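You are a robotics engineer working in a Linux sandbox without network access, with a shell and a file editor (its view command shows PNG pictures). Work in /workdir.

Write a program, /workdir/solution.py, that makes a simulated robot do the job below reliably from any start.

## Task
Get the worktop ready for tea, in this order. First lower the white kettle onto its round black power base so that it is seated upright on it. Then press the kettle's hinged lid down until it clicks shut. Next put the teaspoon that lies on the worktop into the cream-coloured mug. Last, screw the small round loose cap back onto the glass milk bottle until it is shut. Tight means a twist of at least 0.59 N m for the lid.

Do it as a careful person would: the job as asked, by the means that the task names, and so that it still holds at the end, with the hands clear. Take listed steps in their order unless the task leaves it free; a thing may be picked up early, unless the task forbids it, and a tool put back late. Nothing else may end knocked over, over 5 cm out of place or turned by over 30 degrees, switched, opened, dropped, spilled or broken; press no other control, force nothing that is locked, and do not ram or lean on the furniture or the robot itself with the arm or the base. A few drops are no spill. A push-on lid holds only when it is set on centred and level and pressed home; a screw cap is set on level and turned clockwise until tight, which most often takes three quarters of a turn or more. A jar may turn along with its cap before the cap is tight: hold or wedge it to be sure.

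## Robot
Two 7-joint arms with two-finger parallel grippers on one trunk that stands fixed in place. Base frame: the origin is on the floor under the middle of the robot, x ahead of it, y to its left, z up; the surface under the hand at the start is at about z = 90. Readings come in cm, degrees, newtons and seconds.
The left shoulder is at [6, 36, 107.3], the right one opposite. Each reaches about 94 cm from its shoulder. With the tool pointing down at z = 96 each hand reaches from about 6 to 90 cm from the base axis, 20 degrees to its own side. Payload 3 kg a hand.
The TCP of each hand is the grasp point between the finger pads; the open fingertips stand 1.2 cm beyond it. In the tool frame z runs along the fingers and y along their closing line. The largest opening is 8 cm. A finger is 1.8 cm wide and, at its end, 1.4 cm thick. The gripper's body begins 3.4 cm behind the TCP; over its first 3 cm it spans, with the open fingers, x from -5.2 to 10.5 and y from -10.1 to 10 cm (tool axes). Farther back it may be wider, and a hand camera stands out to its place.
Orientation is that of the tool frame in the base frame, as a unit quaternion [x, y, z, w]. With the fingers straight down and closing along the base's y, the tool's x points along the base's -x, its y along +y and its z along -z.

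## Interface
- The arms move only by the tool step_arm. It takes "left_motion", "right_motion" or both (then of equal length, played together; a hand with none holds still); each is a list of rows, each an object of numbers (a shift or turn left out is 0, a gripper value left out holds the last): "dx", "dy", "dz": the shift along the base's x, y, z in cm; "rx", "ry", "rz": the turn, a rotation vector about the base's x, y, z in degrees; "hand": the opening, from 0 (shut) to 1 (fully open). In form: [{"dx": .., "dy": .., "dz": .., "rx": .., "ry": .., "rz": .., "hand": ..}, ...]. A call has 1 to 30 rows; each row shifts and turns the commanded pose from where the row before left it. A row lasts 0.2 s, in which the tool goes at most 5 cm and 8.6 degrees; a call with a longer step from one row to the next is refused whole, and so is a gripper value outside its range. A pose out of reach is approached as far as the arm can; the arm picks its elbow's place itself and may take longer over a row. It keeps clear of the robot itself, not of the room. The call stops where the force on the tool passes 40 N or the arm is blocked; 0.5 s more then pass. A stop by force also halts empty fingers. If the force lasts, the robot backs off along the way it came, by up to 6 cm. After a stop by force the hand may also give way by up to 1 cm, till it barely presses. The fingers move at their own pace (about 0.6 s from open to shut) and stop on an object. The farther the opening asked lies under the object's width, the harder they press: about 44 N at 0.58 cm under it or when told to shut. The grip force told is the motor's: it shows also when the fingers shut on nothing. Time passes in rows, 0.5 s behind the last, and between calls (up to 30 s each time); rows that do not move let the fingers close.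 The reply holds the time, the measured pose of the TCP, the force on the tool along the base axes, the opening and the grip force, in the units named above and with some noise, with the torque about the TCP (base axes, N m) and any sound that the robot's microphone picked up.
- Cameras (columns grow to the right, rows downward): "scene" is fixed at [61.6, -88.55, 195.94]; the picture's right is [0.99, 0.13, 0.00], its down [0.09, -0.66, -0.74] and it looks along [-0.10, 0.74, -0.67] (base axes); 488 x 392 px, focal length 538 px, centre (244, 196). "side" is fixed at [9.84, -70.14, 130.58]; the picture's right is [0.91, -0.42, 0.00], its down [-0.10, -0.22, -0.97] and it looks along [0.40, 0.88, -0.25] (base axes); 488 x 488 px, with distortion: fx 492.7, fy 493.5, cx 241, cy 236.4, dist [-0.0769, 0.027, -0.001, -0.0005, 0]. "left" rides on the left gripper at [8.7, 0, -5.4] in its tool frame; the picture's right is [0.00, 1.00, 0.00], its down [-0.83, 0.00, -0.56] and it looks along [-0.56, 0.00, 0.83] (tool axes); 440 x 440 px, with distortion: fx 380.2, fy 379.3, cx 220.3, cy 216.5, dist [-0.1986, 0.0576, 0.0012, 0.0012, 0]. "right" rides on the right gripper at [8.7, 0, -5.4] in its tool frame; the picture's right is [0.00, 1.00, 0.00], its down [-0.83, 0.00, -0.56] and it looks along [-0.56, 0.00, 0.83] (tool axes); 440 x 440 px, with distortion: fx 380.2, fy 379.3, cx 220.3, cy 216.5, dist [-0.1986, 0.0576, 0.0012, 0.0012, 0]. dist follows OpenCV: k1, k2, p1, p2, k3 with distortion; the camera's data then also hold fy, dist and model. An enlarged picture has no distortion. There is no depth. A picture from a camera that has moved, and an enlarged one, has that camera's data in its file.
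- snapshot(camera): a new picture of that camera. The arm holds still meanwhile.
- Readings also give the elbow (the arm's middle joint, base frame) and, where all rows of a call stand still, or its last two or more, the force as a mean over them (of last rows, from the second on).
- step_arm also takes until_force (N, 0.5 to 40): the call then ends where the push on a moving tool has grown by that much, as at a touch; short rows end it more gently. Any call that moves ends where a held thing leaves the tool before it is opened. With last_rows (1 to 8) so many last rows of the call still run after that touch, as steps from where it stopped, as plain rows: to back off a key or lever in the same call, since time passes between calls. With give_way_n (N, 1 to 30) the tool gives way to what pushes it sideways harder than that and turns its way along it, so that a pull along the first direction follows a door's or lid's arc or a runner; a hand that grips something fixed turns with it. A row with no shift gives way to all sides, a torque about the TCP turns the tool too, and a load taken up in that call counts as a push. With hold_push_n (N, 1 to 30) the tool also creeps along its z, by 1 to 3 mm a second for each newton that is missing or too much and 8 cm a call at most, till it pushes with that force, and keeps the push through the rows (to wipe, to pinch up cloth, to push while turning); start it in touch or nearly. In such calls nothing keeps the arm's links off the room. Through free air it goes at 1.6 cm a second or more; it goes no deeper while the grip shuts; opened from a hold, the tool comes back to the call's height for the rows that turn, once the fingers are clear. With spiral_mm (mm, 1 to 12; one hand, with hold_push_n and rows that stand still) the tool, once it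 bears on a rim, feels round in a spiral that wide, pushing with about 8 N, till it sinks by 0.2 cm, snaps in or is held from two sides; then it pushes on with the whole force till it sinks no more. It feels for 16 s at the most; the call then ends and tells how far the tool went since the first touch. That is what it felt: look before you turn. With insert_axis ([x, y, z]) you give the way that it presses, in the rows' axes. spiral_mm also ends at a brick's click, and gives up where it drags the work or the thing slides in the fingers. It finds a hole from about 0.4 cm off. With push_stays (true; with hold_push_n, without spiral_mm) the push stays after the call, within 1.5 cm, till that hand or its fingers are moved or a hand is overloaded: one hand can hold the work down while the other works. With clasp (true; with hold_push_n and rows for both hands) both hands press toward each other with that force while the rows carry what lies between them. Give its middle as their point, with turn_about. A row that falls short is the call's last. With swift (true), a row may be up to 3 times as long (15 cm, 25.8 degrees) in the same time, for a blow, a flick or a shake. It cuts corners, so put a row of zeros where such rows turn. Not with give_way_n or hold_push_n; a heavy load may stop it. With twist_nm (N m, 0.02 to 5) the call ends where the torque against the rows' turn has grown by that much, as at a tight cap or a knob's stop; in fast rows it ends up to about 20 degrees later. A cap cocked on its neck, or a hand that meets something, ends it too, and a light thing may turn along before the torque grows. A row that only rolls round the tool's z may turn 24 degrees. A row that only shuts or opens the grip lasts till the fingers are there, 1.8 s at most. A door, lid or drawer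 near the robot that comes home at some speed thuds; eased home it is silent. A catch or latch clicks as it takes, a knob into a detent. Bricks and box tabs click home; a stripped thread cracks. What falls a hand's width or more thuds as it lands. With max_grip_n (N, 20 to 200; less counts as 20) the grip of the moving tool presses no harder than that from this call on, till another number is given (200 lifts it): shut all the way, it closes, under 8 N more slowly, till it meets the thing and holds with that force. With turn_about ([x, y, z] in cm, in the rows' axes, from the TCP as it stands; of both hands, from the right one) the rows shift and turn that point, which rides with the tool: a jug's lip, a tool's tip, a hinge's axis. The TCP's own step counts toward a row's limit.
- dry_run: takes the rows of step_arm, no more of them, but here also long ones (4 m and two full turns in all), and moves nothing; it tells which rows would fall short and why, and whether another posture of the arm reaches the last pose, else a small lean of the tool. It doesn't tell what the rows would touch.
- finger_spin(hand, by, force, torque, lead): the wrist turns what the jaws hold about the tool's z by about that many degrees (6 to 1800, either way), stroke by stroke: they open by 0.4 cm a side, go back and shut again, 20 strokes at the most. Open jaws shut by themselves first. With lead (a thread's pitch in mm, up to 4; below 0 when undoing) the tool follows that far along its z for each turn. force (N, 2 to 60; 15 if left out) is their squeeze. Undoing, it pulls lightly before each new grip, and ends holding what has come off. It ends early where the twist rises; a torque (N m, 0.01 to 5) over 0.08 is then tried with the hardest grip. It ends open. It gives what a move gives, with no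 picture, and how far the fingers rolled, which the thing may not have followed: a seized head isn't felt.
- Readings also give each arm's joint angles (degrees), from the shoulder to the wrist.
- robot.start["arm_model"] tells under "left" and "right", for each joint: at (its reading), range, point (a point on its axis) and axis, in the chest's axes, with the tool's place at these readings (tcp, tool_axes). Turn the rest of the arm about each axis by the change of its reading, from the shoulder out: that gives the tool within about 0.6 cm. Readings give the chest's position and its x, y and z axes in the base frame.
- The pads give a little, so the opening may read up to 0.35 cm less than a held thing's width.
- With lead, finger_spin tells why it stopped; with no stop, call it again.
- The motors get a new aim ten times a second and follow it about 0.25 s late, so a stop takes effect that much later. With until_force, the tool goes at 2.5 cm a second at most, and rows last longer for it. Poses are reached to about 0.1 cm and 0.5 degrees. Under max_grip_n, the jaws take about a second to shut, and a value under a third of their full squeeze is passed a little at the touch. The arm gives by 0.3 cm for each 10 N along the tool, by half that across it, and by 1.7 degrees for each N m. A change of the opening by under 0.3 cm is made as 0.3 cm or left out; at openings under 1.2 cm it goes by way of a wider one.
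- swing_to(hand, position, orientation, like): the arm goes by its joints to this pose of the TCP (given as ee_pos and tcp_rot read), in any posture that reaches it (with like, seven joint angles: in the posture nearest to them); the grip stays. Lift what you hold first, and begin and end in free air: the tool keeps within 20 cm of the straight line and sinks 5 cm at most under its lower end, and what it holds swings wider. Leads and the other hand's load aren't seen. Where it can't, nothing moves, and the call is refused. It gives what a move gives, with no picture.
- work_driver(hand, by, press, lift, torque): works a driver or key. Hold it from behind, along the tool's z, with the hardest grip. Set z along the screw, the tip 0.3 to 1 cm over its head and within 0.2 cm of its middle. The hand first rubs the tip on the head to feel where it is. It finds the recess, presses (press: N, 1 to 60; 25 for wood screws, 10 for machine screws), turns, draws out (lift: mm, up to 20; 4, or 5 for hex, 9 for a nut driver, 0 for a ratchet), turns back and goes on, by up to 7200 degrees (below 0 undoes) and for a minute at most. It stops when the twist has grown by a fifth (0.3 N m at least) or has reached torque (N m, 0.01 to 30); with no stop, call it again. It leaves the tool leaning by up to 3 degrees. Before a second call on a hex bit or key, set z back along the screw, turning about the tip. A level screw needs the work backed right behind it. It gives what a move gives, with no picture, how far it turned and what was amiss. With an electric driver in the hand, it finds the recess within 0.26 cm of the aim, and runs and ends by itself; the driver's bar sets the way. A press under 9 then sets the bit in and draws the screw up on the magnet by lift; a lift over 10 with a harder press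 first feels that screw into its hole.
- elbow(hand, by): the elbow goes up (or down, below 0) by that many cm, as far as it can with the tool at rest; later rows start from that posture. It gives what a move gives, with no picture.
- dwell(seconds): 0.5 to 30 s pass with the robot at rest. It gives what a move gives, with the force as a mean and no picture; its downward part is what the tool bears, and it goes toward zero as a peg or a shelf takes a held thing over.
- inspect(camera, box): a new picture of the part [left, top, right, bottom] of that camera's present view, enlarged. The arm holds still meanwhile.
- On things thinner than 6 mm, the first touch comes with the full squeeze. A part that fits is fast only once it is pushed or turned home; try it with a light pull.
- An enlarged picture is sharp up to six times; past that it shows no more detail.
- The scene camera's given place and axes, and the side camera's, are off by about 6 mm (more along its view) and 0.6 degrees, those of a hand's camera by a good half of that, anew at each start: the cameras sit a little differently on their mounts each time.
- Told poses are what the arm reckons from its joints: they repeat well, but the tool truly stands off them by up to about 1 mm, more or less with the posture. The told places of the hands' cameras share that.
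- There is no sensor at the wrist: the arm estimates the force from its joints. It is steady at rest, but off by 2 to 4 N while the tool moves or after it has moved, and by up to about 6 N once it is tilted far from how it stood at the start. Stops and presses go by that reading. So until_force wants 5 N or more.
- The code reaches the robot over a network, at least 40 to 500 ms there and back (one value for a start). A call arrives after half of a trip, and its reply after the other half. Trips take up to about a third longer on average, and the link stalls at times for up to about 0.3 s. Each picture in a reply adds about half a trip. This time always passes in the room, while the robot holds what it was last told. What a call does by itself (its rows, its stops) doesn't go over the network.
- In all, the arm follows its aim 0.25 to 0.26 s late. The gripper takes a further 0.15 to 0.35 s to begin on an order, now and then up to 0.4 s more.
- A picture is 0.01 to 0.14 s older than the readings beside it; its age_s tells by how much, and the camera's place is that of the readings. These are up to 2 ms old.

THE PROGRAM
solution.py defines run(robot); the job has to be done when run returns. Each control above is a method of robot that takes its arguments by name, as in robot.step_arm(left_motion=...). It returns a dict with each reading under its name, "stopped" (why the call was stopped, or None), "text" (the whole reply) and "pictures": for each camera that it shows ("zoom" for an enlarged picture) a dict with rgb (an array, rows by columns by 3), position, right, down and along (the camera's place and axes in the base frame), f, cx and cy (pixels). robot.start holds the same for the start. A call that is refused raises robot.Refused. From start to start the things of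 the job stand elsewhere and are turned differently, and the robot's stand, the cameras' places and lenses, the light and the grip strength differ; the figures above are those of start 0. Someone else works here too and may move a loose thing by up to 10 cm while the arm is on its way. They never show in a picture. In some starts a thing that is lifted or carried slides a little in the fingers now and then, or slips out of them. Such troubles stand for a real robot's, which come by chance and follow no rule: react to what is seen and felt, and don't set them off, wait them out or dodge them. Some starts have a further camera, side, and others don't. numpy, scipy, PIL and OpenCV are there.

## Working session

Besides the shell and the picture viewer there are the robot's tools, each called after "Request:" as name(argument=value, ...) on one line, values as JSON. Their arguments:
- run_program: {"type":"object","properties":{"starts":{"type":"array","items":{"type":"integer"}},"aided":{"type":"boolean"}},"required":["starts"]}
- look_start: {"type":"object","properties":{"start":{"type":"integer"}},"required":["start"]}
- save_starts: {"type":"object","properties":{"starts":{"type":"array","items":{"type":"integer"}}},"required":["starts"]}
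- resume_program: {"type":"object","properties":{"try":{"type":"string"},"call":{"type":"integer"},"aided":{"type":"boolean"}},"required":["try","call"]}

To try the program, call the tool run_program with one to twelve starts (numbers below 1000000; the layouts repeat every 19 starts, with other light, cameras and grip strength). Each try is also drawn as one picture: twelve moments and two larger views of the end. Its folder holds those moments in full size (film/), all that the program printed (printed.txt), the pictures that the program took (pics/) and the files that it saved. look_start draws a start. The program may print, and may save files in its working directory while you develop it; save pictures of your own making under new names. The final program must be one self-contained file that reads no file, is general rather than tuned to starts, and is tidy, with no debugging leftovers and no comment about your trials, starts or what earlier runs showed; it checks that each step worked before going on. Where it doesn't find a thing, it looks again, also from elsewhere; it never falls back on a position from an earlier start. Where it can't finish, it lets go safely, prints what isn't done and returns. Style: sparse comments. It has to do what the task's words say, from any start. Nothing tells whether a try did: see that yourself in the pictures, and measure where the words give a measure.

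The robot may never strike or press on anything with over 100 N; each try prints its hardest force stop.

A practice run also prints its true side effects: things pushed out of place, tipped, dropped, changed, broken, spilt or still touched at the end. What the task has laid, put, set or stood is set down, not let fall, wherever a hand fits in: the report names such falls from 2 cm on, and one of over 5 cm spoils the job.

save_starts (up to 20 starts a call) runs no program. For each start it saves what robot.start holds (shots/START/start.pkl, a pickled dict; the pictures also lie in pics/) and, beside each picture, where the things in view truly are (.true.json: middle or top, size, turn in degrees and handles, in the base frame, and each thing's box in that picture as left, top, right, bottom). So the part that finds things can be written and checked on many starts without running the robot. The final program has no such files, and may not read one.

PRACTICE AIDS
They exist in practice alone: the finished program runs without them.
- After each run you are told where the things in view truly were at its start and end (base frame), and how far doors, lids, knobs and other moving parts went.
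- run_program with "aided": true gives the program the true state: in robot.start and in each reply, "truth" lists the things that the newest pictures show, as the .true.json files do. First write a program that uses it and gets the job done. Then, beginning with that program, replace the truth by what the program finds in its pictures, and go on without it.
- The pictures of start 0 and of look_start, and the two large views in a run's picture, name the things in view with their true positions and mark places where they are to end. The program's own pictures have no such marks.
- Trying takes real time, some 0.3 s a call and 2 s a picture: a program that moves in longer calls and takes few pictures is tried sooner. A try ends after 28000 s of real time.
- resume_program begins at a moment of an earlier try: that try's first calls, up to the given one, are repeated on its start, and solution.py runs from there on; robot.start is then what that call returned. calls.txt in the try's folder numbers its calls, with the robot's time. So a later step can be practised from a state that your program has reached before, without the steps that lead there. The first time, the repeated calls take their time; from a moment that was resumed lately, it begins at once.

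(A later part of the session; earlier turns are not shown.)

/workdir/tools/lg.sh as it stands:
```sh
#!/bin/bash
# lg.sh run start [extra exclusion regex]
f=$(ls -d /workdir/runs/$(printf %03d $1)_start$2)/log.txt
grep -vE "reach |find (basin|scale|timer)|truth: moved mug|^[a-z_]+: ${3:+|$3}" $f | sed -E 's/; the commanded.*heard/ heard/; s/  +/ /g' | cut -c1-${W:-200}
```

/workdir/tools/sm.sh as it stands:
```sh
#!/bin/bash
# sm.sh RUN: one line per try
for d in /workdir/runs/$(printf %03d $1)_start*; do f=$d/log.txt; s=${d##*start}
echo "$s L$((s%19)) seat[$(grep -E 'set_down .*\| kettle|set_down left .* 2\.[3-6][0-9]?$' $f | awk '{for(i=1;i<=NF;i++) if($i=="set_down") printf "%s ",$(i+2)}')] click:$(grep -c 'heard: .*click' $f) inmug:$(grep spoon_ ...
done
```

Request:
run_program(starts=[2000,2001,2002,2003,2004,2005,2006,2007,2008,2009])

```text
start 2000: the program ran to its end; ended at 1020 s after 545 calls; force stops 1, the hardest at 40 N; side effects: none; picture: runs/045_start2000/film.png
truly, at the start (base frame, cm): kettle middle [13.4, 77.2, 99.8], turned 130.0 degrees; kettle base top [57.0, 98.2, 91.7], turned 28.0 degrees; kettle lid middle [11.9, 78.9, 115.6], turned to 81.8 degrees (shut 0.0, open 82.0); teaspoon middle [56.7, 21.1, 90.7], turned 107.0 degrees; mug middle [41.2, 43.1, 94.7], turned 157.0 degrees; glass milk bottle middle [60.6, 58.9, 99.4], turned 63.0 degrees
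truly, at the end (base frame, cm): kettle middle [53.7, 97.1, 101.4], turned -154.0 degrees; kettle base top [57.0, 98.3, 91.7], turned 28.0 degrees; kettle lid middle [56.2, 98.3, 111.5], turned to -0.0 degrees (shut 0.0, open 82.0); teaspoon middle [52.8, 38.7, 90.6], turned -14.0 degrees; mug middle [41.2, 43.1, 94.7], turned 157.0 degrees; glass milk bottle middle [60.6, 58.9, 99.4], turned 63.0 degrees
truly, parts that move: kettle lid turns from 0 (shut) to 82 (open) degrees: 81.8 at the start, -0 to 82 on the way, -0 at the end; dial turns from 0 (shut) to 355 (open) degrees: 0 at the start, 0 to 0 on the way, 0 at the end; kitchen scale tare button slides from 0 (shut) to 2 (open) mm: -0 at the start, -0 to -0 on the way, -0 at the end; kettle switch turns from 0 (shut) to 14 (open) degrees: 0 at the start, 0 to 0 on the way, 0 at the end; top drawer slides from 0 (shut) to 475 (open) mm: 0 at the start, 0 to 0 on the way, 0 at the end; dishwasher power button slides from 0 (shut) to 2 (open) mm: -0 at the start, -0 to -0 on the way, -0 at the end; second drawer slides from 0 (shut) to 475 (open) mm: 0 at the start, 0 to 0 on the way, 0 at the end; dishwasher program dial turns from 0 (shut) to 240 (open) degrees: 0 at the start, 0 to 0 on the way, 0 at the end
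seat_kettle: the left hand did not get where it should: stopped in row 8 (left hand): the held thing
put_spoon: the left arm left its way: stopped (left hand): the held thing left the tool; the command
put_spoon: the left hand does not hold the spoon
put_spoon: the left hand does not hold the spoon
put_spoon: the left hand does not hold the spoon
put_spoon: the spoon is not in the mug
put_spoon: the spoon is not to be found
put_spoon: the spoon is not in the mug
put_spoon: the spoon is not in the mug
Not done: put the teaspoon into the mug; screw the cap onto the bottle

start 2001: the program ran to its end; ended at 734 s after 412 calls; force stops 0; side effects: none; picture: runs/045_start2001/film.png
truly, at the start (base frame, cm): kettle middle [48.7, 37.1, 99.8], turned -27.0 degrees; kettle base top [94.9, 40.0, 91.7], turned -73.0 degrees; kettle lid middle [50.6, 36.1, 115.6], turned to 81.8 degrees (shut 0.0, open 82.0); teaspoon middle [43.7, -10.0, 90.7], turned -157.0 degrees; mug middle [55.7, 9.0, 94.7], turned -5.0 degrees; glass milk bottle middle [68.3, -1.9, 99.4], turned -151.0 degrees; kettle switch middle [46.4, 27.4, 92.2], turned to 0.0 degrees (shut 0.0, open 14.0)
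truly, at the end (base frame, cm): kettle middle [94.7, 36.9, 101.4], turned -94.0 degrees; kettle base top [94.9, 40.0, 91.7], turned -73.0 degrees; kettle lid middle [95.0, 39.7, 111.5], turned to -0.0 degrees (shut 0.0, open 82.0); teaspoon middle [55.0, 11.2, 97.0], turned -125.0 degrees; mug middle [55.7, 9.3, 94.7], turned -3.0 degrees; glass milk bottle middle [68.4, -2.1, 99.4], turned -150.0 degrees
truly, parts that move: kettle lid turns from 0 (shut) to 82 (open) degrees: 81.8 at the start, -0 to 81.9 on the way, -0 at the end; kettle switch turns from 0 (shut) to 14 (open) degrees: 0 at the start, 0 to 0 on the way, 0 at the end; crockery cupboard light button slides from 0 (shut) to 2 (open) mm: -0 at the start, -0 to -0 on the way, -0 at the end; dial turns from 0 (shut) to 355 (open) degrees: 0 at the start, 0 to 0 on the way, 0 at the end; kitchen scale tare button slides from 0 (shut) to 2 (open) mm: -0 at the start, -0 to -0 on the way, -0 at the end; top drawer slides from 0 (shut) to 475 (open) mm: 0 at the start, 0 to 0 on the way, 0 at the end; second drawer slides from 0 (shut) to 475 (open) mm: 0 at the start, 0 to 0 on the way, 0 at the end; left crockery cupboard door turns from 0 (shut) to 108 (open) degrees: 0 at the start, 0 to 0 on the way, 0 at the end
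cap_bottle: the cap does not sit well in the fingers
All done.

start 2002: the program ran to its end; ended at 457 s after 247 calls; force stops 0; side effects: none; picture: runs/045_start2002/film.png
truly, at the start (base frame, cm): kettle middle [50.7, 22.4, 99.8], turned -176.0 degrees; kettle base top [98.9, 45.3, 91.7], turned -55.0 degrees; kettle lid middle [48.5, 22.1, 115.6], turned to 81.8 degrees (shut 0.0, open 82.0); teaspoon middle [61.8, -24.2, 90.7], turned -166.0 degrees; mug middle [49.9, -2.9, 94.7], turned -38.0 degrees; glass milk bottle middle [74.6, -8.1, 99.4], turned 72.0 degrees; kettle switch middle [47.5, 31.8, 92.2], turned to 0.0 degrees (shut 0.0, open 14.0)
truly, at the end (base frame, cm): kettle middle [95.7, 44.9, 101.4], turned -170.0 degrees; kettle base top [98.9, 45.3, 91.7], turned -55.0 degrees; kettle lid middle [98.5, 45.4, 111.5], turned to -0.0 degrees (shut 0.0, open 82.0); teaspoon middle [47.6, 0.6, 97.2], turned -74.0 degrees; mug middle [49.9, -2.5, 94.7], turned -33.0 degrees; glass milk bottle middle [74.6, -8.1, 99.4], turned 72.0 degrees
truly, parts that move: kettle lid turns from 0 (shut) to 82 (open) degrees: 81.8 at the start, -0 to 82 on the way, -0 at the end; kettle switch turns from 0 (shut) to 14 (open) degrees: 0 at the start, 0 to 0 on the way, 0 at the end; kitchen scale tare button slides from 0 (shut) to 2 (open) mm: -0 at the start, -0 to -0 on the way, -0 at the end; dial turns from 0 (shut) to 355 (open) degrees: 0 at the start, 0 to 0 on the way, 0 at the end; top drawer slides from 0 (shut) to 475 (open) mm: 0 at the start, 0 to 0 on the way, 0 at the end; second drawer slides from 0 (shut) to 475 (open) mm: 0 at the start, 0 to 0 on the way, 0 at the end; third drawer slides from 0 (shut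) to 475 (open) mm: 0 at the start, 0 to 0 on the way, 0 at the end; left crockery cupboard door turns from 0 (shut) to 108 (open) degrees: 0 at the start, 0 to 0 on the way, 0 at the end
All done.

start 2003: the program ran to its end; ended at 1048 s after 573 calls; force stops 0; side effects: none; picture: runs/045_start2003/film.png
truly, at the start (base frame, cm): kettle middle [46.3, 38.0, 99.8], turned 117.0 degrees; kettle base top [96.7, 46.1, 92.0], turned -110.0 degrees; kettle lid middle [45.3, 39.9, 115.6], turned to 81.8 degrees (shut 0.0, open 82.0); teaspoon middle [49.3, -23.0, 90.7], turned -1.0 degrees; mug middle [42.9, 8.8, 94.7], turned 23.0 degrees; glass milk bottle middle [72.5, -3.9, 99.4], turned -94.0 degrees; kettle switch middle [53.9, 44.5, 92.2], turned to 0.0 degrees (shut 0.0, open 14.0); lid middle [55.0, -12.0, 90.6], turned -90.0 degrees
truly, at the end (base frame, cm): kettle middle [96.3, 43.0, 101.7], turned -94.0 degrees; kettle base top [96.5, 46.2, 92.0], turned -110.0 degrees; kettle lid middle [96.1, 45.8, 111.8], turned to -0.0 degrees (shut 0.0, open 82.0); teaspoon middle [40.1, 6.7, 96.9], turned 49.0 degrees; mug middle [42.9, 8.8, 94.7], turned 23.0 degrees; glass milk bottle middle [72.6, -4.0, 99.4], turned -95.0 degrees
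truly, parts that move: kettle lid turns from 0 (shut) to 82 (open) degrees: 81.8 at the start, -0 to 82 on the way, -0 at the end; kettle switch turns from 0 (shut) to 14 (open) degrees: 0 at the start, 0 to 0 on the way, 0 at the end; kitchen scale tare button slides from 0 (shut) to 2 (open) mm: -0 at the start, -0 to -0 on the way, -0 at the end; dial turns from 0 (shut) to 355 (open) degrees: 0 at the start, 0 to 0 on the way, 0 at the end; left crockery cupboard door turns from 0 (shut) to 108 (open) degrees: 0 at the start, 0 to 0 on the way, 0 at the end; top drawer slides from 0 (shut) to 475 (open) mm: 0 at the start, 0 to 0 on the way, 0 at the end; second drawer slides from 0 (shut) to 475 (open) mm: 0 at the start, 0 to 0 on the way, 0 at the end
seat_kettle: the kettle is no longer where it was
seat_kettle: the kettle slid in the fingers
seat_kettle: the base's recess is not to be felt
cap_bottle: the right arm left its way: stopped (right hand): the held thing left the tool; the comm
All done.

start 2004: the program ran to its end; ended at 702 s after 342 calls; force stops 0; side effects: none; picture: runs/045_start2004/film.png
truly, at the start (base frame, cm): kettle middle [45.2, 48.2, 99.8], turned -91.0 degrees; kettle base top [98.3, 44.5, 91.7], turned -139.0 degrees; kettle lid middle [45.2, 46.1, 115.6], turned to 81.8 degrees (shut 0.0, open 82.0); teaspoon middle [43.4, 5.7, 90.7], turned -69.0 degrees; mug middle [55.8, 10.2, 94.7], turned 50.0 degrees; glass milk bottle middle [67.4, -1.3, 99.4], turned -1.0 degrees; kettle switch middle [35.5, 46.1, 92.2], turned to 0.0 degrees (shut 0.0, open 14.0)
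truly, at the end (base frame, cm): kettle middle [95.4, 45.9, 101.4], turned 155.0 degrees; kettle base top [98.3, 44.5, 91.7], turned -139.0 degrees; kettle lid middle [97.9, 44.7, 111.5], turned to -0.0 degrees (shut 0.0, open 82.0); teaspoon middle [55.9, 9.8, 96.8], turned -147.0 degrees; mug middle [55.8, 10.2, 94.7], turned 50.0 degrees; glass milk bottle middle [67.1, -1.4, 99.4], turned -1.0 degrees
truly, parts that move: kettle lid turns from 0 (shut) to 82 (open) degrees: 81.8 at the start, -0 to 81.9 on the way, -0 at the end; kettle switch turns from 0 (shut) to 14 (open) degrees: 0 at the start, 0 to 0 on the way, 0 at the end; kitchen scale tare button slides from 0 (shut) to 2 (open) mm: -0 at the start, -0 to -0 on the way, -0 at the end; dial turns from 0 (shut) to 355 (open) degrees: 0 at the start, 0 to 0 on the way, 0 at the end; top drawer slides from 0 (shut) to 475 (open) mm: 0 at the start, 0 to 0 on the way, 0 at the end; pan cupboard door turns from 0 (shut) to 108 (open) degrees: 0 at the start, 0 to 0 on the way, 0 at the end
All done.

start 2005: the program ran to its end; ended at 704 s after 396 calls; force stops 0; side effects: none; picture: runs/045_start2005/film.png
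truly, at the start (base frame, cm): kettle middle [48.3, 42.0, 99.8], turned -165.0 degrees; kettle base top [98.4, 29.0, 92.1], turned -109.0 degrees; kettle lid middle [46.2, 41.3, 115.6], turned to 81.8 degrees (shut 0.0, open 82.0); teaspoon middle [41.2, -16.8, 90.7], turned 80.0 degrees; mug middle [54.9, 6.9, 94.7], turned -16.0 degrees; glass milk bottle middle [53.4, -7.8, 99.4], turned -179.0 degrees
truly, at the end (base frame, cm): kettle middle [95.5, 30.4, 101.6], turned 146.0 degrees; kettle base top [98.5, 28.9, 92.0], turned -108.0 degrees; kettle lid middle [97.4, 28.9, 111.8], turned to -0.0 degrees (shut 0.0, open 82.0); teaspoon middle [52.1, 5.9, 97.0], turned 57.0 degrees; mug middle [54.9, 6.9, 94.7], turned -16.0 degrees; glass milk bottle middle [53.7, -7.8, 99.4], turned 179.0 degrees
truly, parts that move: kettle lid turns from 0 (shut) to 82 (open) degrees: 81.8 at the start, -0 to 82 on the way, -0 at the end; dial turns from 0 (shut) to 355 (open) degrees: 0 at the start, 0 to 0 on the way, 0 at the end; kitchen scale tare button slides from 0 (shut) to 2 (open) mm: -0 at the start, -0 to -0 on the way, -0 at the end; kettle switch turns from 0 (shut) to 14 (open) degrees: 0 at the start, 0 to 0 on the way, 0 at the end; top drawer slides from 0 (shut) to 475 (open) mm: 0 at the start, 0 to 0 on the way, 0 at the end; second drawer slides from 0 (shut) to 475 (open) mm: 0 at the start, 0 to 0 on the way, 0 at the end; left crockery cupboard door turns from 0 (shut) to 108 (open) degrees: 0 at the start, 0 to 0 on the way, 0 at the end
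cap_bottle: the bottle slid in the fingers
All done.

start 2006: the program ran to its end; ended at 745 s after 401 calls; force stops 0; side effects: none; picture: runs/045_start2006/film.png
truly, at the start (base frame, cm): kettle middle [52.1, 36.8, 99.8], turned 112.0 degrees; kettle base top [98.2, 47.1, 91.7], turned -145.0 degrees; kettle lid middle [51.2, 38.8, 115.6], turned to 81.8 degrees (shut 0.0, open 82.0); teaspoon middle [50.1, -10.4, 90.7], turned -97.0 degrees; mug middle [62.1, 10.0, 94.7], turned -74.0 degrees; glass milk bottle middle [82.2, -8.8, 99.4], turned -117.0 degrees
truly, at the end (base frame, cm): kettle middle [98.3, 43.9, 101.4], turned -83.0 degrees; kettle base top [98.2, 47.1, 91.7], turned -145.0 degrees; kettle lid middle [98.0, 46.7, 111.5], turned to -0.0 degrees (shut 0.0, open 82.0); teaspoon middle [61.4, 13.8, 97.0], turned -94.0 degrees; mug middle [62.1, 10.0, 94.7], turned -74.0 degrees; glass milk bottle middle [83.1, -8.7, 99.4], turned -118.0 degrees
truly, parts that move: kettle lid turns from 0 (shut) to 82 (open) degrees: 81.8 at the start, -0 to 82 on the way, -0 at the end; crockery cupboard light button slides from 0 (shut) to 2 (open) mm: -0 at the start, -0 to -0 on the way, -0 at the end; kitchen scale tare button slides from 0 (shut) to 2 (open) mm: -0 at the start, -0 to -0 on the way, -0 at the end; dial turns from 0 (shut) to 355 (open) degrees: 0 at the start, 0 to 0 on the way, 0 at the end; kettle switch turns from 0 (shut) to 14 (open) degrees: 0 at the start, 0 to 0 on the way, 0 at the end; top drawer slides from 0 (shut) to 475 (open) mm: 0 at the start, 0 to 0 on the way, 0 at the end; second drawer slides from 0 (shut) to 475 (open) mm: 0 at the start, 0 to 0 on the way, 0 at the end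; third drawer slides from 0 (shut) to 475 (open) mm: 0 at the start, 0 to 0 on the way, 0 at the end
shut_lid: swing_to was refused: it found no way there; nothing moved
shut_lid: swing_to was refused: it found no way there; nothing moved
shut_lid: swing_to was refused: it found no way there; nothing moved
shut_lid: swing_to was refused: it found no way there; nothing moved
cap_bottle: the bottle slid in the fingers
All done.

start 2007: the program ran to its end; ended at 660 s after 356 calls; force stops 0; side effects: none; picture: runs/045_start2007/film.png
truly, at the start (base frame, cm): kettle middle [56.4, 31.7, 99.8], turned 76.0 degrees; kettle base top [95.8, 41.3, 91.7], turned -33.0 degrees; kettle lid middle [56.9, 33.9, 115.6], turned to 81.8 degrees (shut 0.0, open 82.0); teaspoon middle [55.2, -5.8, 90.7], turned -173.0 degrees; mug middle [70.1, 5.6, 94.7], turned 175.0 degrees; glass milk bottle middle [78.9, -4.8, 99.4], turned 162.0 degrees; crockery cupboard light button middle [88.4, 2.0, 140.6], slid to -0.0 (shut 0.0, open 0.2)
truly, at the end (base frame, cm): kettle middle [95.2, 38.7, 101.4], turned -103.0 degrees; kettle base top [95.8, 41.3, 91.7], turned -33.0 degrees; kettle lid middle [95.9, 41.4, 111.5], turned to -0.0 degrees (shut 0.0, open 82.0); teaspoon middle [73.8, 4.9, 97.0], turned 153.0 degrees; mug middle [70.1, 5.6, 94.7], turned 175.0 degrees; glass milk bottle middle [78.6, -4.8, 99.4], turned 162.0 degrees
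truly, parts that move: kettle lid turns from 0 (shut) to 82 (open) degrees: 81.8 at the start, -0 to 82 on the way, -0 at the end; crockery cupboard light button slides from 0 (shut) to 2 (open) mm: -0 at the start, -0 to -0 on the way, -0 at the end; kitchen scale tare button slides from 0 (shut) to 2 (open) mm: -0 at the start, -0 to -0 on the way, -0 at the end; dial turns from 0 (shut) to 355 (open) degrees: 0 at the start, 0 to 0 on the way, 0 at the end; kettle switch turns from 0 (shut) to 14 (open) degrees: 0 at the start, 0 to 0 on the way, 0 at the end; top drawer slides from 0 (shut) to 475 (open) mm: 0 at the start, 0 to 0 on the way, 0 at the end; second drawer slides from 0 (shut) to 475 (open) mm: 0 at the start, 0 to 0 on the way, 0 at the end; left crockery cupboard door turns from 0 (shut) to 108 (open) degrees: 0 at the start, 0 to 0 on the way, 0 at the end
All done.

start 2008: the program ran to its end; ended at 709 s after 376 calls; force stops 0; side effects: none; picture: runs/045_start2008/film.png
truly, at the start (base frame, cm): kettle middle [52.4, 41.2, 99.8], turned -63.0 degrees; kettle base top [92.6, 44.6, 91.7], turned 120.0 degrees; kettle lid middle [53.4, 39.3, 115.6], turned to 81.8 degrees (shut 0.0, open 82.0); teaspoon middle [48.8, -25.5, 90.7], turned 142.0 degrees; mug middle [59.3, 8.6, 94.7], turned -114.0 degrees; glass milk bottle middle [82.8, 0.5, 99.4], turned -81.0 degrees; kettle switch middle [44.9, 34.6, 92.2], turned to 0.0 degrees (shut 0.0, open 14.0)
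truly, at the end (base frame, cm): kettle middle [93.7, 41.8, 101.4], turned -73.0 degrees; kettle lid middle [93.0, 44.5, 111.5], turned to -0.0 degrees (shut 0.0, open 82.0); teaspoon middle [61.6, 11.6, 97.0], turned -140.0 degrees; mug middle [59.3, 8.7, 94.7], turned -113.0 degrees; glass milk bottle middle [83.5, 0.8, 99.4], turned -83.0 degrees
truly, parts that move: kettle lid turns from 0 (shut) to 82 (open) degrees: 81.8 at the start, -0 to 82 on the way, -0 at the end; kettle switch turns from 0 (shut) to 14 (open) degrees: 0 at the start, 0 to 0 on the way, 0 at the end; dial turns from 0 (shut) to 355 (open) degrees: 0 at the start, 0 to 0 on the way, 0 at the end; kitchen scale tare button slides from 0 (shut) to 2 (open) mm: -0 at the start, -0 to -0 on the way, -0 at the end; top drawer slides from 0 (shut) to 475 (open) mm: 0 at the start, 0 to 0 on the way, 0 at the end; second drawer slides from 0 (shut) to 475 (open) mm: 0 at the start, 0 to 0 on the way, 0 at the end; third drawer slides from 0 (shut) to 475 (open) mm: 0 at the start, 0 to 0 on the way, 0 at the end; left crockery cupboard door turns from 0 (shut) to 108 (open) degrees: 0 at the start, 0 to 0 on the way, 0 at the end
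return_bottle: the bottle slid in the fingers
All done.

start 2009: the program ran to its end; ended at 677 s after 356 calls; force stops 0; side effects: none; picture: runs/045_start2009/film.png
truly, at the start (base frame, cm): kettle middle [46.7, 49.4, 99.8], turned 69.0 degrees; kettle base top [93.8, 44.9, 91.7], turned -11.0 degrees; kettle lid middle [47.4, 51.5, 115.6], turned to 81.8 degrees (shut 0.0, open 82.0); teaspoon middle [57.6, -2.3, 90.7], turned -153.0 degrees; mug middle [54.2, 8.1, 94.7], turned -178.0 degrees; glass milk bottle middle [74.1, 0.6, 99.4], turned 130.0 degrees
truly, at the end (base frame, cm): kettle middle [94.0, 41.8, 101.4], turned -80.0 degrees; kettle base top [93.8, 44.9, 91.7], turned -11.0 degrees; kettle lid middle [93.6, 44.6, 111.5], turned to -0.0 degrees (shut 0.0, open 82.0); teaspoon middle [57.2, 9.7, 96.9], turned -130.0 degrees; mug middle [54.2, 8.1, 94.7], turned -178.0 degrees; glass milk bottle middle [74.1, 0.6, 99.4], turned 130.0 degrees
truly, parts that move: kettle lid turns from 0 (shut) to 82 (open) degrees: 81.8 at the start, -0 to 82 on the way, -0 at the end; kitchen scale tare button slides from 0 (shut) to 2 (open) mm: -0 at the start, -0 to -0 on the way, -0 at the end; dial turns from 0 (shut) to 355 (open) degrees: 0 at the start, 0 to 0 on the way, 0 at the end; kettle switch turns from 0 (shut) to 14 (open) degrees: 0 at the start, 0 to 0 on the way, 0 at the end; top drawer slides from 0 (shut) to 475 (open) mm: 0 at the start, 0 to 0 on the way, 0 at the end
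All done.
```

```bash
cd /workdir && tools/sm.sh 45; W=260 tools/lg.sh 45 2000 "find (cap|bottle|base)" | head -120
```

```text
2000 L5 seat[0.11 0.00 ] click:1 inmug:0.07 0.09 0.10 0.08 0.13 0.08 0.18 0.09 0.12  screwed: n XXX:0 cpu 259 | the left hand did not get where it should: stopped in row  | the left arm left its way: stopped (left hand): the held t | the left hand does not hold the spoon | the left hand does not hold the spoon | the left hand does not hold the spoon | the spoon is not in the mug | the spoon is not to be found | the spoon is not in the mug | the spoon is not in the mug 
2001 L6 seat[0.00 -0.11 ] click:1 inmug:1.12  screwed:0.83  n25  XXX:0 cpu 136 | the cap does not sit well in the fingers 
2002 L7 seat[-0.10 ] click:1 inmug:0.38  screwed:0.91  n21  XXX:0 cpu 79 
2003 L8 seat[0.29 0.52 -0.03 0.17 0.61 0.13 ] click:1 inmug:0.78  screwed:0.84  n19  XXX:0 cpu 247 | the kettle is no longer where it was | the kettle slid in the fingers | the base's recess is not to be felt | the right arm left its way: stopped (right hand): the held 
2004 L9 seat[-0.09 ] click:1 inmug:0.33  screwed:0.92  n40  XXX:0 cpu 99 
2005 L10 seat[0.06 ] click:1 inmug:0.43  screwed:0.85  n54  XXX:0 cpu 146 | the bottle slid in the fingers 
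2006 L11 seat[-0.12 ] click:1 inmug:1.13  screwed:0.88  n17  XXX:0 cpu 153 | swing_to was refused: it found no way there; nothing moved | swing_to was refused: it found no way there; nothing moved | swing_to was refused: it found no way there; nothing moved | swing_to was refused: it found no way there; nothing moved | the bottle slid in the fingers 
2007 L12 seat[-0.11 ] click:1 inmug:0.61  screwed:0.92  n38  XXX:0 cpu 123 
2008 L13 seat[0.53 -0.14 ] click:1 inmug:0.34  screwed:0.85  n22  XXX:0 cpu 101 | the bottle slid in the fingers 
2009 L14 seat[-0.17 ] click:1 inmug:0.51  screwed:0.80  n17  XXX:0 cpu 113 
[ 8.0 #7 p3] room [ 44.39 124.29 90. ] 45.0
[ 8.0 #7 p3] ===== seat_kettle
[ 28.5 #24 p8] find kettle 0.57 at [ 15.06 74.47 90. 127.6 ]
[ 28.5 #24 p8] find mug 0.77 at [ 42.61 42.47 90. 157.76]
[ 28.5 #24 p8] find spoon 0.43 at [ 56.55 20.72 90. 106.89]
[ 50.1 #27 p8] surveyed; room [ 44. 124.61 90. ] 45.14323944878271 None
[ 53.4 #30 p9] find kettle 0.70 at [ 15.15 74.64 90. 129.44]
[ 61.1 #34 p10] cord 70 nearest 1.2 False
[ 61.1 #34 p10] carry kettle left from [15.15 74.64 90. ] yaw [129. -98.] to [19.83 63.34 90. ] entry [0. 0.] lifts [8 8 1 1 1 1 1 1 1 1 1 1] open 4.0
[ 89.4 #40 p11] confirm kettle 0.65 at [ 15.28 74.71 90. 129.71]
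[ 93.9 #43 p12] confirm kettle 0.61 at [ 15.28 74.74 90. 129.26]
[ 98.7 #45 p12] grip left 0.28 51.5 [ 10.67 70.99 107.89]
[100.9 #46 p12] step_arm stopped: stopped in row 8 (left hand): the held thing left the tool heard: None
[105.1 #48 p12] legs
[105.1 #48 p12] TROUBLE the left hand did not get where it should: stopped in row 8 (left hand): the held thing left the tool; the commanded pose is now the measured one
[105.1 #48 p12] ===== seat_kettle
[128.6 #66 p17] find kettle 0.70 at [ 14.03 72.56 90. 129.57]
[128.6 #66 p17] find mug 0.91 at [ 42.73 42.36 90. 157.96]
[128.6 #66 p17] find spoon 0.45 at [ 56.72 20.65 90. 107.16]
[144.4 #67 p17] surveyed; room [ 44.42 124.33 90. ] 45.04774648292758 None
[149.5 #71 p18] find kettle 0.67 at [ 13.92 72.66 90. 128.85]
[157.3 #75 p19] cord 62 nearest 0.8 False
[157.3 #75 p19] carry kettle left from [13.92 72.66 90. ] yaw [129. -79.] to [14.22 69.94 90. ] entry [0. 0.] lifts [1 1 1 1 1 1 1 1 1 1 1 1] open 4.0
[182.9 #80 p20] confirm kettle 0.63 at [ 13.92 72.68 90. 128.76]
[187.4 #83 p21] confirm kettle 0.61 at [ 13.91 72.74 90. 128.97]
[192.2 #85 p21] grip left 0.28 52.0 [ 18.59 76.55 107.92]
[216.2 #96 p21] set_down left 0.00 [-2.0, -1.7, -9.1] [0.52, 0.2, 0.23] 0.28
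[221.5 #99 p21] legs [1.3 w0.28 ] [1.2 w0.28 ] [1.3 w0.28 ] [1.3 w0.28 ] [1.3 w0.28 ] [1.3 w0.28 ] [1.3 w0.28 ] [1.3 w0.28 ] [1.3 w0.28 ] [1.3 w0.28 ]
[224.5 #102 p22] find kettle 0.65 at [ 14.03 70.34 90. -80.17]
[224.5 #102 p22] carry kettle left from [14.03 70.34 90. ] yaw [ -80. -154.] to [56.77 98.47 91.7 ] entry [-6.4 -7.5] lifts [1 1 1 1 1 4 4 4 4 4 4 4] open 4.6
[242.4 #106 p23] confirm kettle 0.59 at [ 14. 69.88 90. -79.99]
[246.9 #109 p24] confirm kettle 0.68 at [ 14.03 69.81 90. -79.27]
[252.3 #111 p24] grip left 2.42 51.0 [ 15.87 61.29 107.88]
[295.4 #147 p35] set_down left 0.11 [1.7, -1.7, -4.1] [-0.03, 0.19, 0.27] 2.34
[310.5 #154 p36] set_down left 0.00 [-0.9, -3.1, -5.4] [-0.15, 0.79, 0.01] 2.38
[317.2 #157 p36] legs [1.5 w2.42 s0.96 d0.2 p0.0 a0] [1.2 w2.42 s0.94 d0.2 p0.0 a0] [1.3 w2.42 s0.94 d0.2 p0.0 a1] [1.5 w2.38 s0.90 d0.3 p0.1 a1] [3.8 w2.38 s0.82 d0.7 p0.5 a2] [3.7 w2.38 s0.80 d0.0 p0.0 a0] [3.6 w2.38 s0.81 d0.1 p0.0 a0] [3.5 w2.34 s0.80 d0.4
[320.8 #160 p37] find kettle 0.72 at [ 56.38 98.73 91.7 -153.48]
[320.8 #160 p37] ===== shut_lid
[324.7 #161 p37] grip left 0.0 39.8 [ 53.47 79.12 127.51]
[331.1 #163 p37] step_arm stopped: heard: click
[335.7 #167 p38] lid marked 1.00
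[345.2 #171 p38] step_arm stopped: stopped in row 17 (left hand): the force on the tool changed by as much as was asked heard: None
[346.3 #172 p38] ===== put_spoon
[371.4 #191 p43] find mug 0.92 at [ 42.68 42.33 90. 156.94]
[371.4 #191 p43] find spoon 0.42 at [ 56.54 20.76 90. 106.97]
[382.6 #192 p43] surveyed; room [ 44.81 124.29 90. ] 44.80901406828973 None
[385.4 #195 p44] find mug 0.90 at [ 42.64 42.48 90. 155.71]
[389.3 #198 p45] find spoon 0.56 at [ 56.67 21.15 90. 106.97]
[403.7 #203 p46] confirm spoon 0.47 at [ 56.71 21.18 90. 107.5 ]
[410.9 #205 p46] set_down left -0.01 [-1.3, -1.8, 0.2] [0.29, 0.01, 0.02] 3.01
[413.5 #207 p46] grip left 0.66 52.0 [57.8 17.7 91.68]
[420.9 #209 p46] swing_to stopped: stopped (left hand): the held thing left the tool heard: None
[423.5 #211 p46] TROUBLE the left arm left its way: stopped (left hand): the held thing left the tool; the commanded pose is now the measured one
[423.5 #211 p46] ===== put_spoon
[445.9 #228 p51] find mug 0.92 at [ 42.6 42.41 90. 157.14]
[445.9 #228 p51] find spoon 0.30 at [ 53.01 34.62 90. -10.46]
[456.9 #229 p51] surveyed; room [ 44.49 124.47 90. ] 44.904507034144864 None
[460.8 #232 p52] find mug 0.92 at [ 42.75 42.39 90. 156.61]
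[465.0 #235 p53] find spoon 0.36 at [ 52.38 34.43 90. -19.68]
[469.6 #236 p53] carry spoon left from [52.38 34.43 90. ] yaw [ -20. -132.] to [61.63 19.21 90. ] entry [0. 0.] lifts [4 4 1 1 1 1 1 1 1 1 1 1] open 4.0
[479.0 #240 p54] confirm spoon 0.39 at [ 52.65 34.51 90. -17.43]
[483.3 #243 p55] confirm spoon 0.47 at [ 52.66 34.53 90. -17.23]
[487.8 #245 p55] grip left 0.0 40.0 [51.16 35.06 92.1 ]
[493.3 #247 p55] legs
[493.3 #247 p55] TROUBLE the left hand does not hold the spoon
[493.3 #247 p55] ===== put_spoon
[515.7 #264 p60] find mug 0.94 at [ 42.64 42.4 90. 156.96]
[515.7 #264 p60] find spoon 0.28 at [53.36 37.47 90. 4.2 ]
[528.0 #265 p60] surveyed; room [ 44.14 124.54 90. ] 45.095492965855136 None
[531.1 #268 p61] find mug 0.93 at [ 42.73 42.35 90. 155.98]
[534.7 #271 p62] find spoon 0.31 at [53.48 37.47 90. 1.87]
[539.3 #272 p62] carry spoon left from [53.48 37.47 90. ] yaw [ 2. -162.] to [58.23 22.84 90. ] entry [0. 0.] lifts [4 4 4 1 1 1 1 1 1 1 1 1] open 4.0
[547.9 #276 p63] confirm spoon 0.31 at [53.51 37.6 90. 0.53]
[552.3 #279 p64] confirm spoon 0.31 at [53.52 37.39 90. -0.81]
[557.1 #281 p64] grip left 0.0 40.3 [53.87 37.4 92.02]
[561.9 #283 p64] legs
[561.9 #283 p64] TROUBLE the left hand does not hold the spoon
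[561.9 #283 p64] ===== put_spoon
[582.0 #300 p69] find mug 0.89 at [ 42.68 42.34 90. 156.52]
[582.0 #300 p69] find spoon 0.25 at [53.32 38.09 90. 4.28]
[593.5 #301 p69] surveyed; room [ 44.18 124.58 90. ] 45.00000000000001 None
[597.3 #304 p70] find mug 0.94 at [ 42.75 42.53 90. 157.95]
[601.8 #307 p71] find spoon 0.27 at [53.56 38.21 90. -0.01]
[605.4 #308 p71] carry spoon left from [53.56 38.21 90. ] yaw [-0. 95.] to [65.27 17.58 90. ] entry [0. 0.] lifts [4 4 4 4 1 1 1 1 1 1 1 1] open 4.0
[612.9 #312 p72] confirm spoon 0.28 at [53.61 38.16 90. 0.4 ]
[617.4 #315 p73] confirm spoon 0.28 at [53.57 38.06 90. 0.04]
[621.8 #317 p73] step_arm stopped: stopped in row 1 (left hand): the force on the tool passed its limit at 40 N (the readings are from after the heard: None
[621.8 #317 p73] grip left 0.0 40.0 [53.86 38.03 92.05]
[626.1 #319 p73] legs
[626.1 #319 p73] TROUBLE the left hand does not hold the spoon
[626.1 #319 p73] ===== put_spoon
[649.7 #336 p78] find mug 0.92 at [ 42.85 42.24 90. 157.13]
[649.7 #336 p78] find spoon 0.16 at [ 101.3 64.06 90. -155.19]
[681.2 #352 p83] find spoon 0.18 at [53.8 39.24 90. 0.83]
[708.1 #368 p88] find spoon 0.21 at [53.87 39.24 90. 2.09]
[717.8 #369 p88] surveyed; room [ 44.49 124.61 90. ] 44.95225351707245 None
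[720.6 #372 p89] find mug 0.93 at [ 42.66 42.48 90. 156.41]
[724.0 #375 p90] spoon_in_mug 0.07
[727.2 #378 p91] spoon_in_mug 0.09
[730.4 #381 p92] spoon_in_mug 0.10
[730.4 #381 p92] TROUBLE the spoon is not in the mug
[730.4 #381 p92] ===== put_spoon
[752.2 #398 p97] find mug 0.87 at [ 42.88 42.29 90. 156.77]
[752.2 #398 p97] find spoon 0.42 at [ 68.14 -2.35 90. -51.05]
[766.7 #399 p97] surveyed; room [ 44.64 124.54 90. ] 44.85676055121731 None
[770.0 #402 p98] find mug 0.90 at [ 42.73 42.6 90. 157.58]
[779.0 #407 p99] find spoon 0.17 at [ 67.76 -2.61 90. -49.08]
[783.0 #410 p100] find spoon 0.19 at [ 67.75 -2.7 90. -49.82]
[787.5 #413 p101] find spoon 0.23 at [ 67.75 -2.7 90. -49.82]
[787.5 #413 p101] TROUBLE the spoon is not to be found
[787.5 #413 p101] ===== put_spoon
[812.7 #431 p106] find mug 0.88 at [ 42.64 42.32 90. 157.78]
[812.7 #431 p106] find spoon 0.13 at [ 54.38 106.95 90. -171.85]
[849.8 #451 p111] find spoon 0.19 at [53.51 39.36 90. 0.82]
[882.0 #468 p116] find spoon 0.20 at [53.49 39.5 90. -0.25]
[895.8 #470 p116] surveyed; room [ 44.25 124.58 90. ] 45.095492965855165 None
[898.7 #473 p117] find mug 0.86 at [ 42.67 42.33 90. 156.15]
[902.3 #476 p118] spoon_in_mug 0.08
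[905.1 #479 p119] spoon_in_mug 0.13
[908.1 #482 p120] spoon_in_mug 0.08
```

View /workdir/runs/045_start2000/film.png

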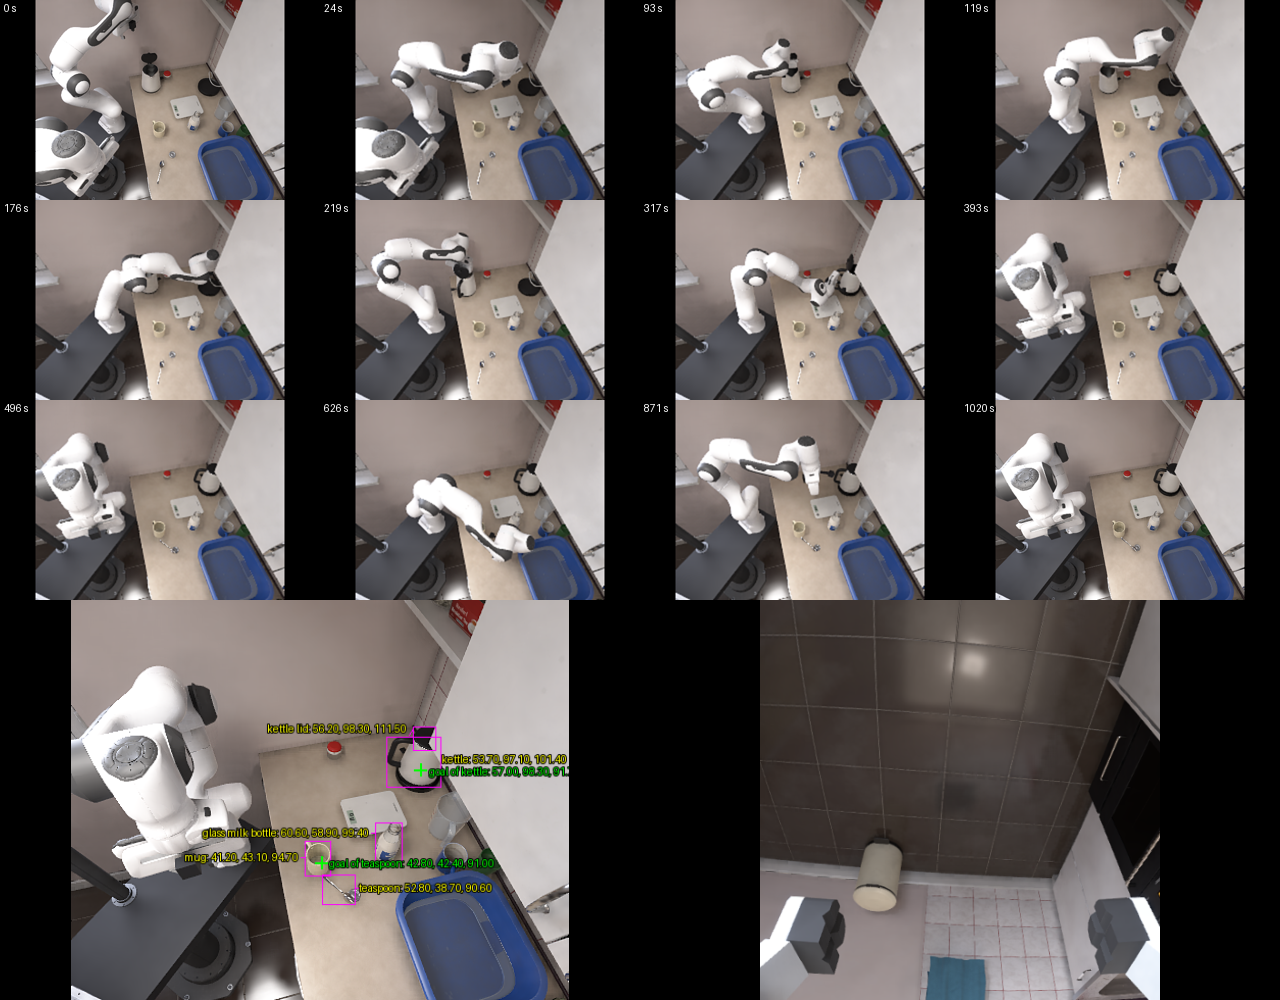

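```bash
cd /workdir && cat exp/pp.py; python3 exp/pp.py 3 45,2000,53 45,2000,54 45,2000,55 45,2000,62 45,2000,64 45,2000,73
```

```text
import sys; sys.path.insert(0,'/workdir/tools')
from rv import *
ims=[]
for a in sys.argv[2:]:
    r,s,i=map(int,a.split(',')); R=Run(r,s); p=R.pic(i-1); im=bright(p.rgb); cv2.putText(im,'%s %s %.2f'%(a,R.meta[i-1]['tag'],R.meta[i-1]['opening']),(4,16),0,0.55,(0,255,255),1); ims.append(im)
save(ims,int(sys.argv[1]))
```

View /workdir/viz/a.png

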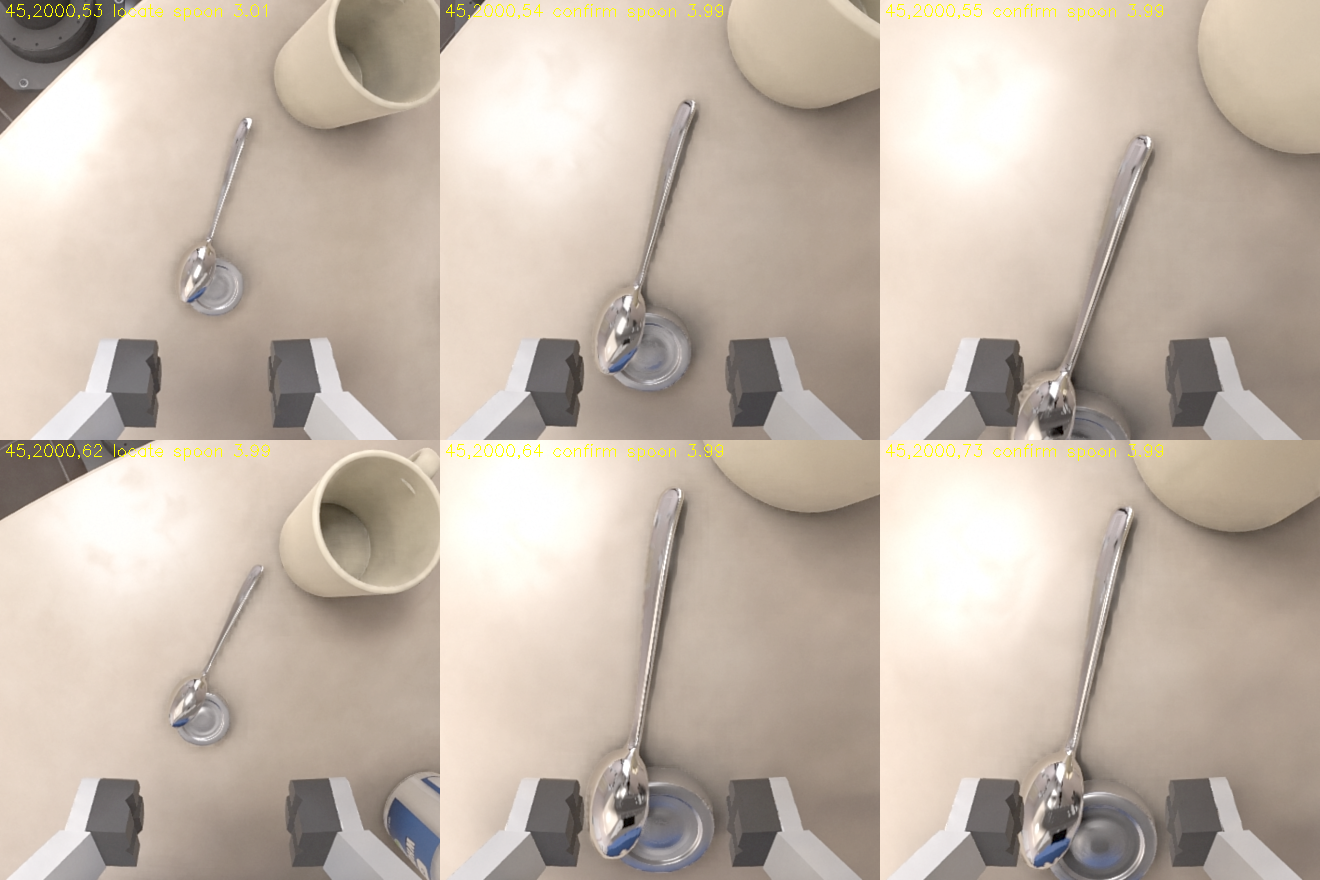

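```bash
cd /workdir && W=420 tools/lg.sh 45 2003 "find (cap|bottle|base|mug|spoon)|surveyed" | head -42; for s in 2005 2006 2008; do echo == $s; grep -B3 "TROUBLE the bottle slid" runs/045_start$s/log.txt | grep legs | cut -c1-300; done; grep -A3 "== shut_lid" runs/045_start2006/log.txt | cut -c1-150
```

```text
[ 6.8 #7 p3] room [109.87 61.08 90. ] -0.21485917317405873
[ 6.8 #7 p3] ===== seat_kettle
[ 22.7 #22 p8] find kettle 0.60 at [ 47.93 35.18 90. 117.85]
[ 43.4 #27 p9] find kettle 0.76 at [ 47.81 34.92 90. 117.03]
[ 48.2 #30 p10] cord 0 nearest 99.0 False
[ 48.2 #30 p10] carry kettle left from [47.81 34.92 90. ] yaw [117. -30.] to [56.4 39.14 90. ] entry [0. 0.] lifts [1 1 1 1 1 1 1 1 1 1 1 1] open 4.0
[ 81.2 #35 p11] confirm kettle 0.64 at [ 47.81 34.96 90. 116.85]
[ 85.4 #38 p12] confirm kettle -0.03 FAILED; expected at [ 47.81 34.96 90. 116.85]
[ 89.2 #40 p12] legs
[ 89.2 #40 p12] TROUBLE the kettle is no longer where it was
[ 89.2 #40 p12] ===== seat_kettle
[110.0 #57 p17] find kettle 0.53 at [ 50.34 40.37 90. 115.61]
[131.7 #62 p18] find kettle 0.76 at [ 50.67 40.31 90. 116.33]
[136.2 #65 p19] cord 0 nearest 99.0 False
[136.2 #65 p19] carry kettle left from [50.67 40.31 90. ] yaw [116. 1.] to [51.44 39.01 90. ] entry [0. 0.] lifts [1 1 1 1 1 1 1 1 1 1 1 1] open 4.0
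[168.0 #73 p20] confirm kettle 0.67 at [ 50.71 40.27 90. 117.13]
[172.2 #76 p21] confirm kettle 0.63 at [ 50.65 40.37 90. 116.95]
[176.6 #78 p21] grip left 0.3 45.0 [ 45.26 37.65 107.85]
[180.4 #81 p21] set_down left 1.58 [0.1, -2.4, -5.2] [0.14, 0.19, -0.06] 0.26
[189.1 #85 p21] legs [1.6 w0.69 LOOSE] [1.5 w0.26 ]
[189.1 #85 p21] TROUBLE the kettle slid in the fingers
[189.1 #85 p21] ===== seat_kettle
[207.8 #100 p25] find kettle 0.35 at [ 49.9 39.97 90. 117.99]
[228.5 #105 p26] find kettle 0.63 at [ 50.14 39.92 90. 116.65]
[233.8 #108 p27] cord 0 nearest 99.0 False
[233.8 #108 p27] carry kettle left from [50.14 39.92 90. ] yaw [117. -17.] to [47.25 36.14 90. ] entry [0. 0.] lifts [1 1 1 1 1 1 1 1 1 1 1 1] open 4.0
[264.3 #113 p28] confirm kettle 0.64 at [ 50.19 39.55 90. 116.65]
[268.4 #116 p29] confirm kettle 0.53 at [ 50.17 39.59 90. 116.56]
[272.7 #118 p29] grip left 0.3 44.8 [ 44.85 36.93 107.96]
[288.7 #126 p29] set_down left -0.03 [-1.2, -1.2, -5.6] [0.87, -0.18, 0.13] 0.3
[294.1 #129 p29] legs [1.2 w0.30 ] [1.4 w0.30 ] [1.3 w0.30 ] [1.3 w0.30 ] [1.4 w0.30 ] [1.3 w0.30 ] [1.2 w0.30 ]
[299.0 #134 p30] find kettle 0.71 at [ 47.3 36.1 90. -17.1]
[299.0 #134 p30] carry kettle left from [47.3 36.1 90. ] yaw [-17. -86.] to [96.97 46.19 91.7 ] entry [0. 0.] lifts [1 1 1 1 1 1 1 4 4 4 4 4] open 4.6
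[315.4 #140 p31] confirm kettle 0.65 at [ 47.3 36.1 90. -17.1]
[319.5 #143 p32] confirm kettle 0.51 at [ 47.36 36.13 90. -17.64]
[323.8 #145 p32] grip left 2.44 45.1 [ 55.62 33.29 107.89]
[362.3 #181 p44] set_down left 0.29 [-2.3, -2.1, -0.5] [-0.38, -0.25, 0.04] 2.44
[367.7 #183 p44] set_down left 0.52 [-2.0, -1.5, -1.8] [-0.46, 0.16, 0.02] 2.44
[390.6 #202 p50] set_down left -0.03 [-0.4, -2.4, 0.5] [-0.65, -0.45, 0.04] 2.44
[396.7 #205 p50] legs [1.4 w2.44 s0.97 d0.0 p0.0 a0] [1.3 w2.44 s0.97 d0.0 p0.0 a0] [1.4 w2.44 s0.94 d0.0 p0.0 a0] [1.3 w2.44 s0.93 d0.1 p0.0 a0] [1.3 w2.44 s0.91 d0.1 p0.0 a0] [1.3 w2.44 s0.88 d0.1 p0.0 a0] [2.7 w2.44 s0.93 d0.0 p0.0 a0] [3.8 w2.44 s0.93 d0.0 p0.0 a0] [3.7 w2.44 s0.92 d0.0 p0.0 a0] [3.6 w2.44 s0.91 d0.0 p0.0 a0] [3.7 w2.44 s0.91 d0.0 p0.0 a0] [3.6 w2.44 s0.90 d0.2 p0.1 a1] [3.8 w2.44 s0.90 d0.2 p0.1
[396.7 #205 p50] TROUBLE the base's recess is not to be felt
[396.7 #205 p50] ===== seat_kettle
== 2005
[351.6 #197 p49] legs [1.3 w4.08  LOOSE] [1.3 w4.08  LOOSE]
== 2006
[446.2 #237 p49] legs [1.3 w4.21  LOOSE] [1.3 w4.21  LOOSE]
== 2008
[612.2 #322 p61] legs [1.4 w4.18 ] [1.4 w4.18 ] [1.0 w4.14  LOOSE] [1.4 w4.07  LOOSE]
[203.8 #114 p28] ===== shut_lid
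[206.2 #115 p28] grip left 0.0 31.6 [ 82.31  40.12 129.97]
[206.2 #116 p28] TROUBLE swing_to was refused: it found no way there; nothing moved
shut_lid: swing_to was refused: it found no way there; nothing moved
[206.2 #116 p28] ===== shut_lid
[207.8 #117 p28] grip left 0.0 31.6 [ 82.31  40.12 129.97]
[207.8 #118 p28] TROUBLE swing_to was refused: it found no way there; nothing moved
shut_lid: swing_to was refused: it found no way there; nothing moved
[207.8 #118 p28] ===== shut_lid
[209.4 #119 p28] grip left 0.0 31.4 [ 82.31  40.12 129.97]
[209.4 #120 p28] TROUBLE swing_to was refused: it found no way there; nothing moved
shut_lid: swing_to was refused: it found no way there; nothing moved
[209.4 #120 p28] ===== shut_lid
[211.1 #121 p28] grip left 0.0 31.1 [ 82.31  40.12 129.97]
[211.1 #122 p28] TROUBLE swing_to was refused: it found no way there; nothing moved
shut_lid: swing_to was refused: it found no way there; nothing moved
[211.1 #122 p28] ===== shut_lid
[212.7 #123 p28] grip left 0.0 31.3 [ 82.31  40.12 129.97]
[216.2 #125 p28] reach left n 65 score 3.6 [  0.  57.   5.  37. -46.  28.  -0.] off 0.7
[220.7 #126 p28]     step_arm stopped:  heard: click
```

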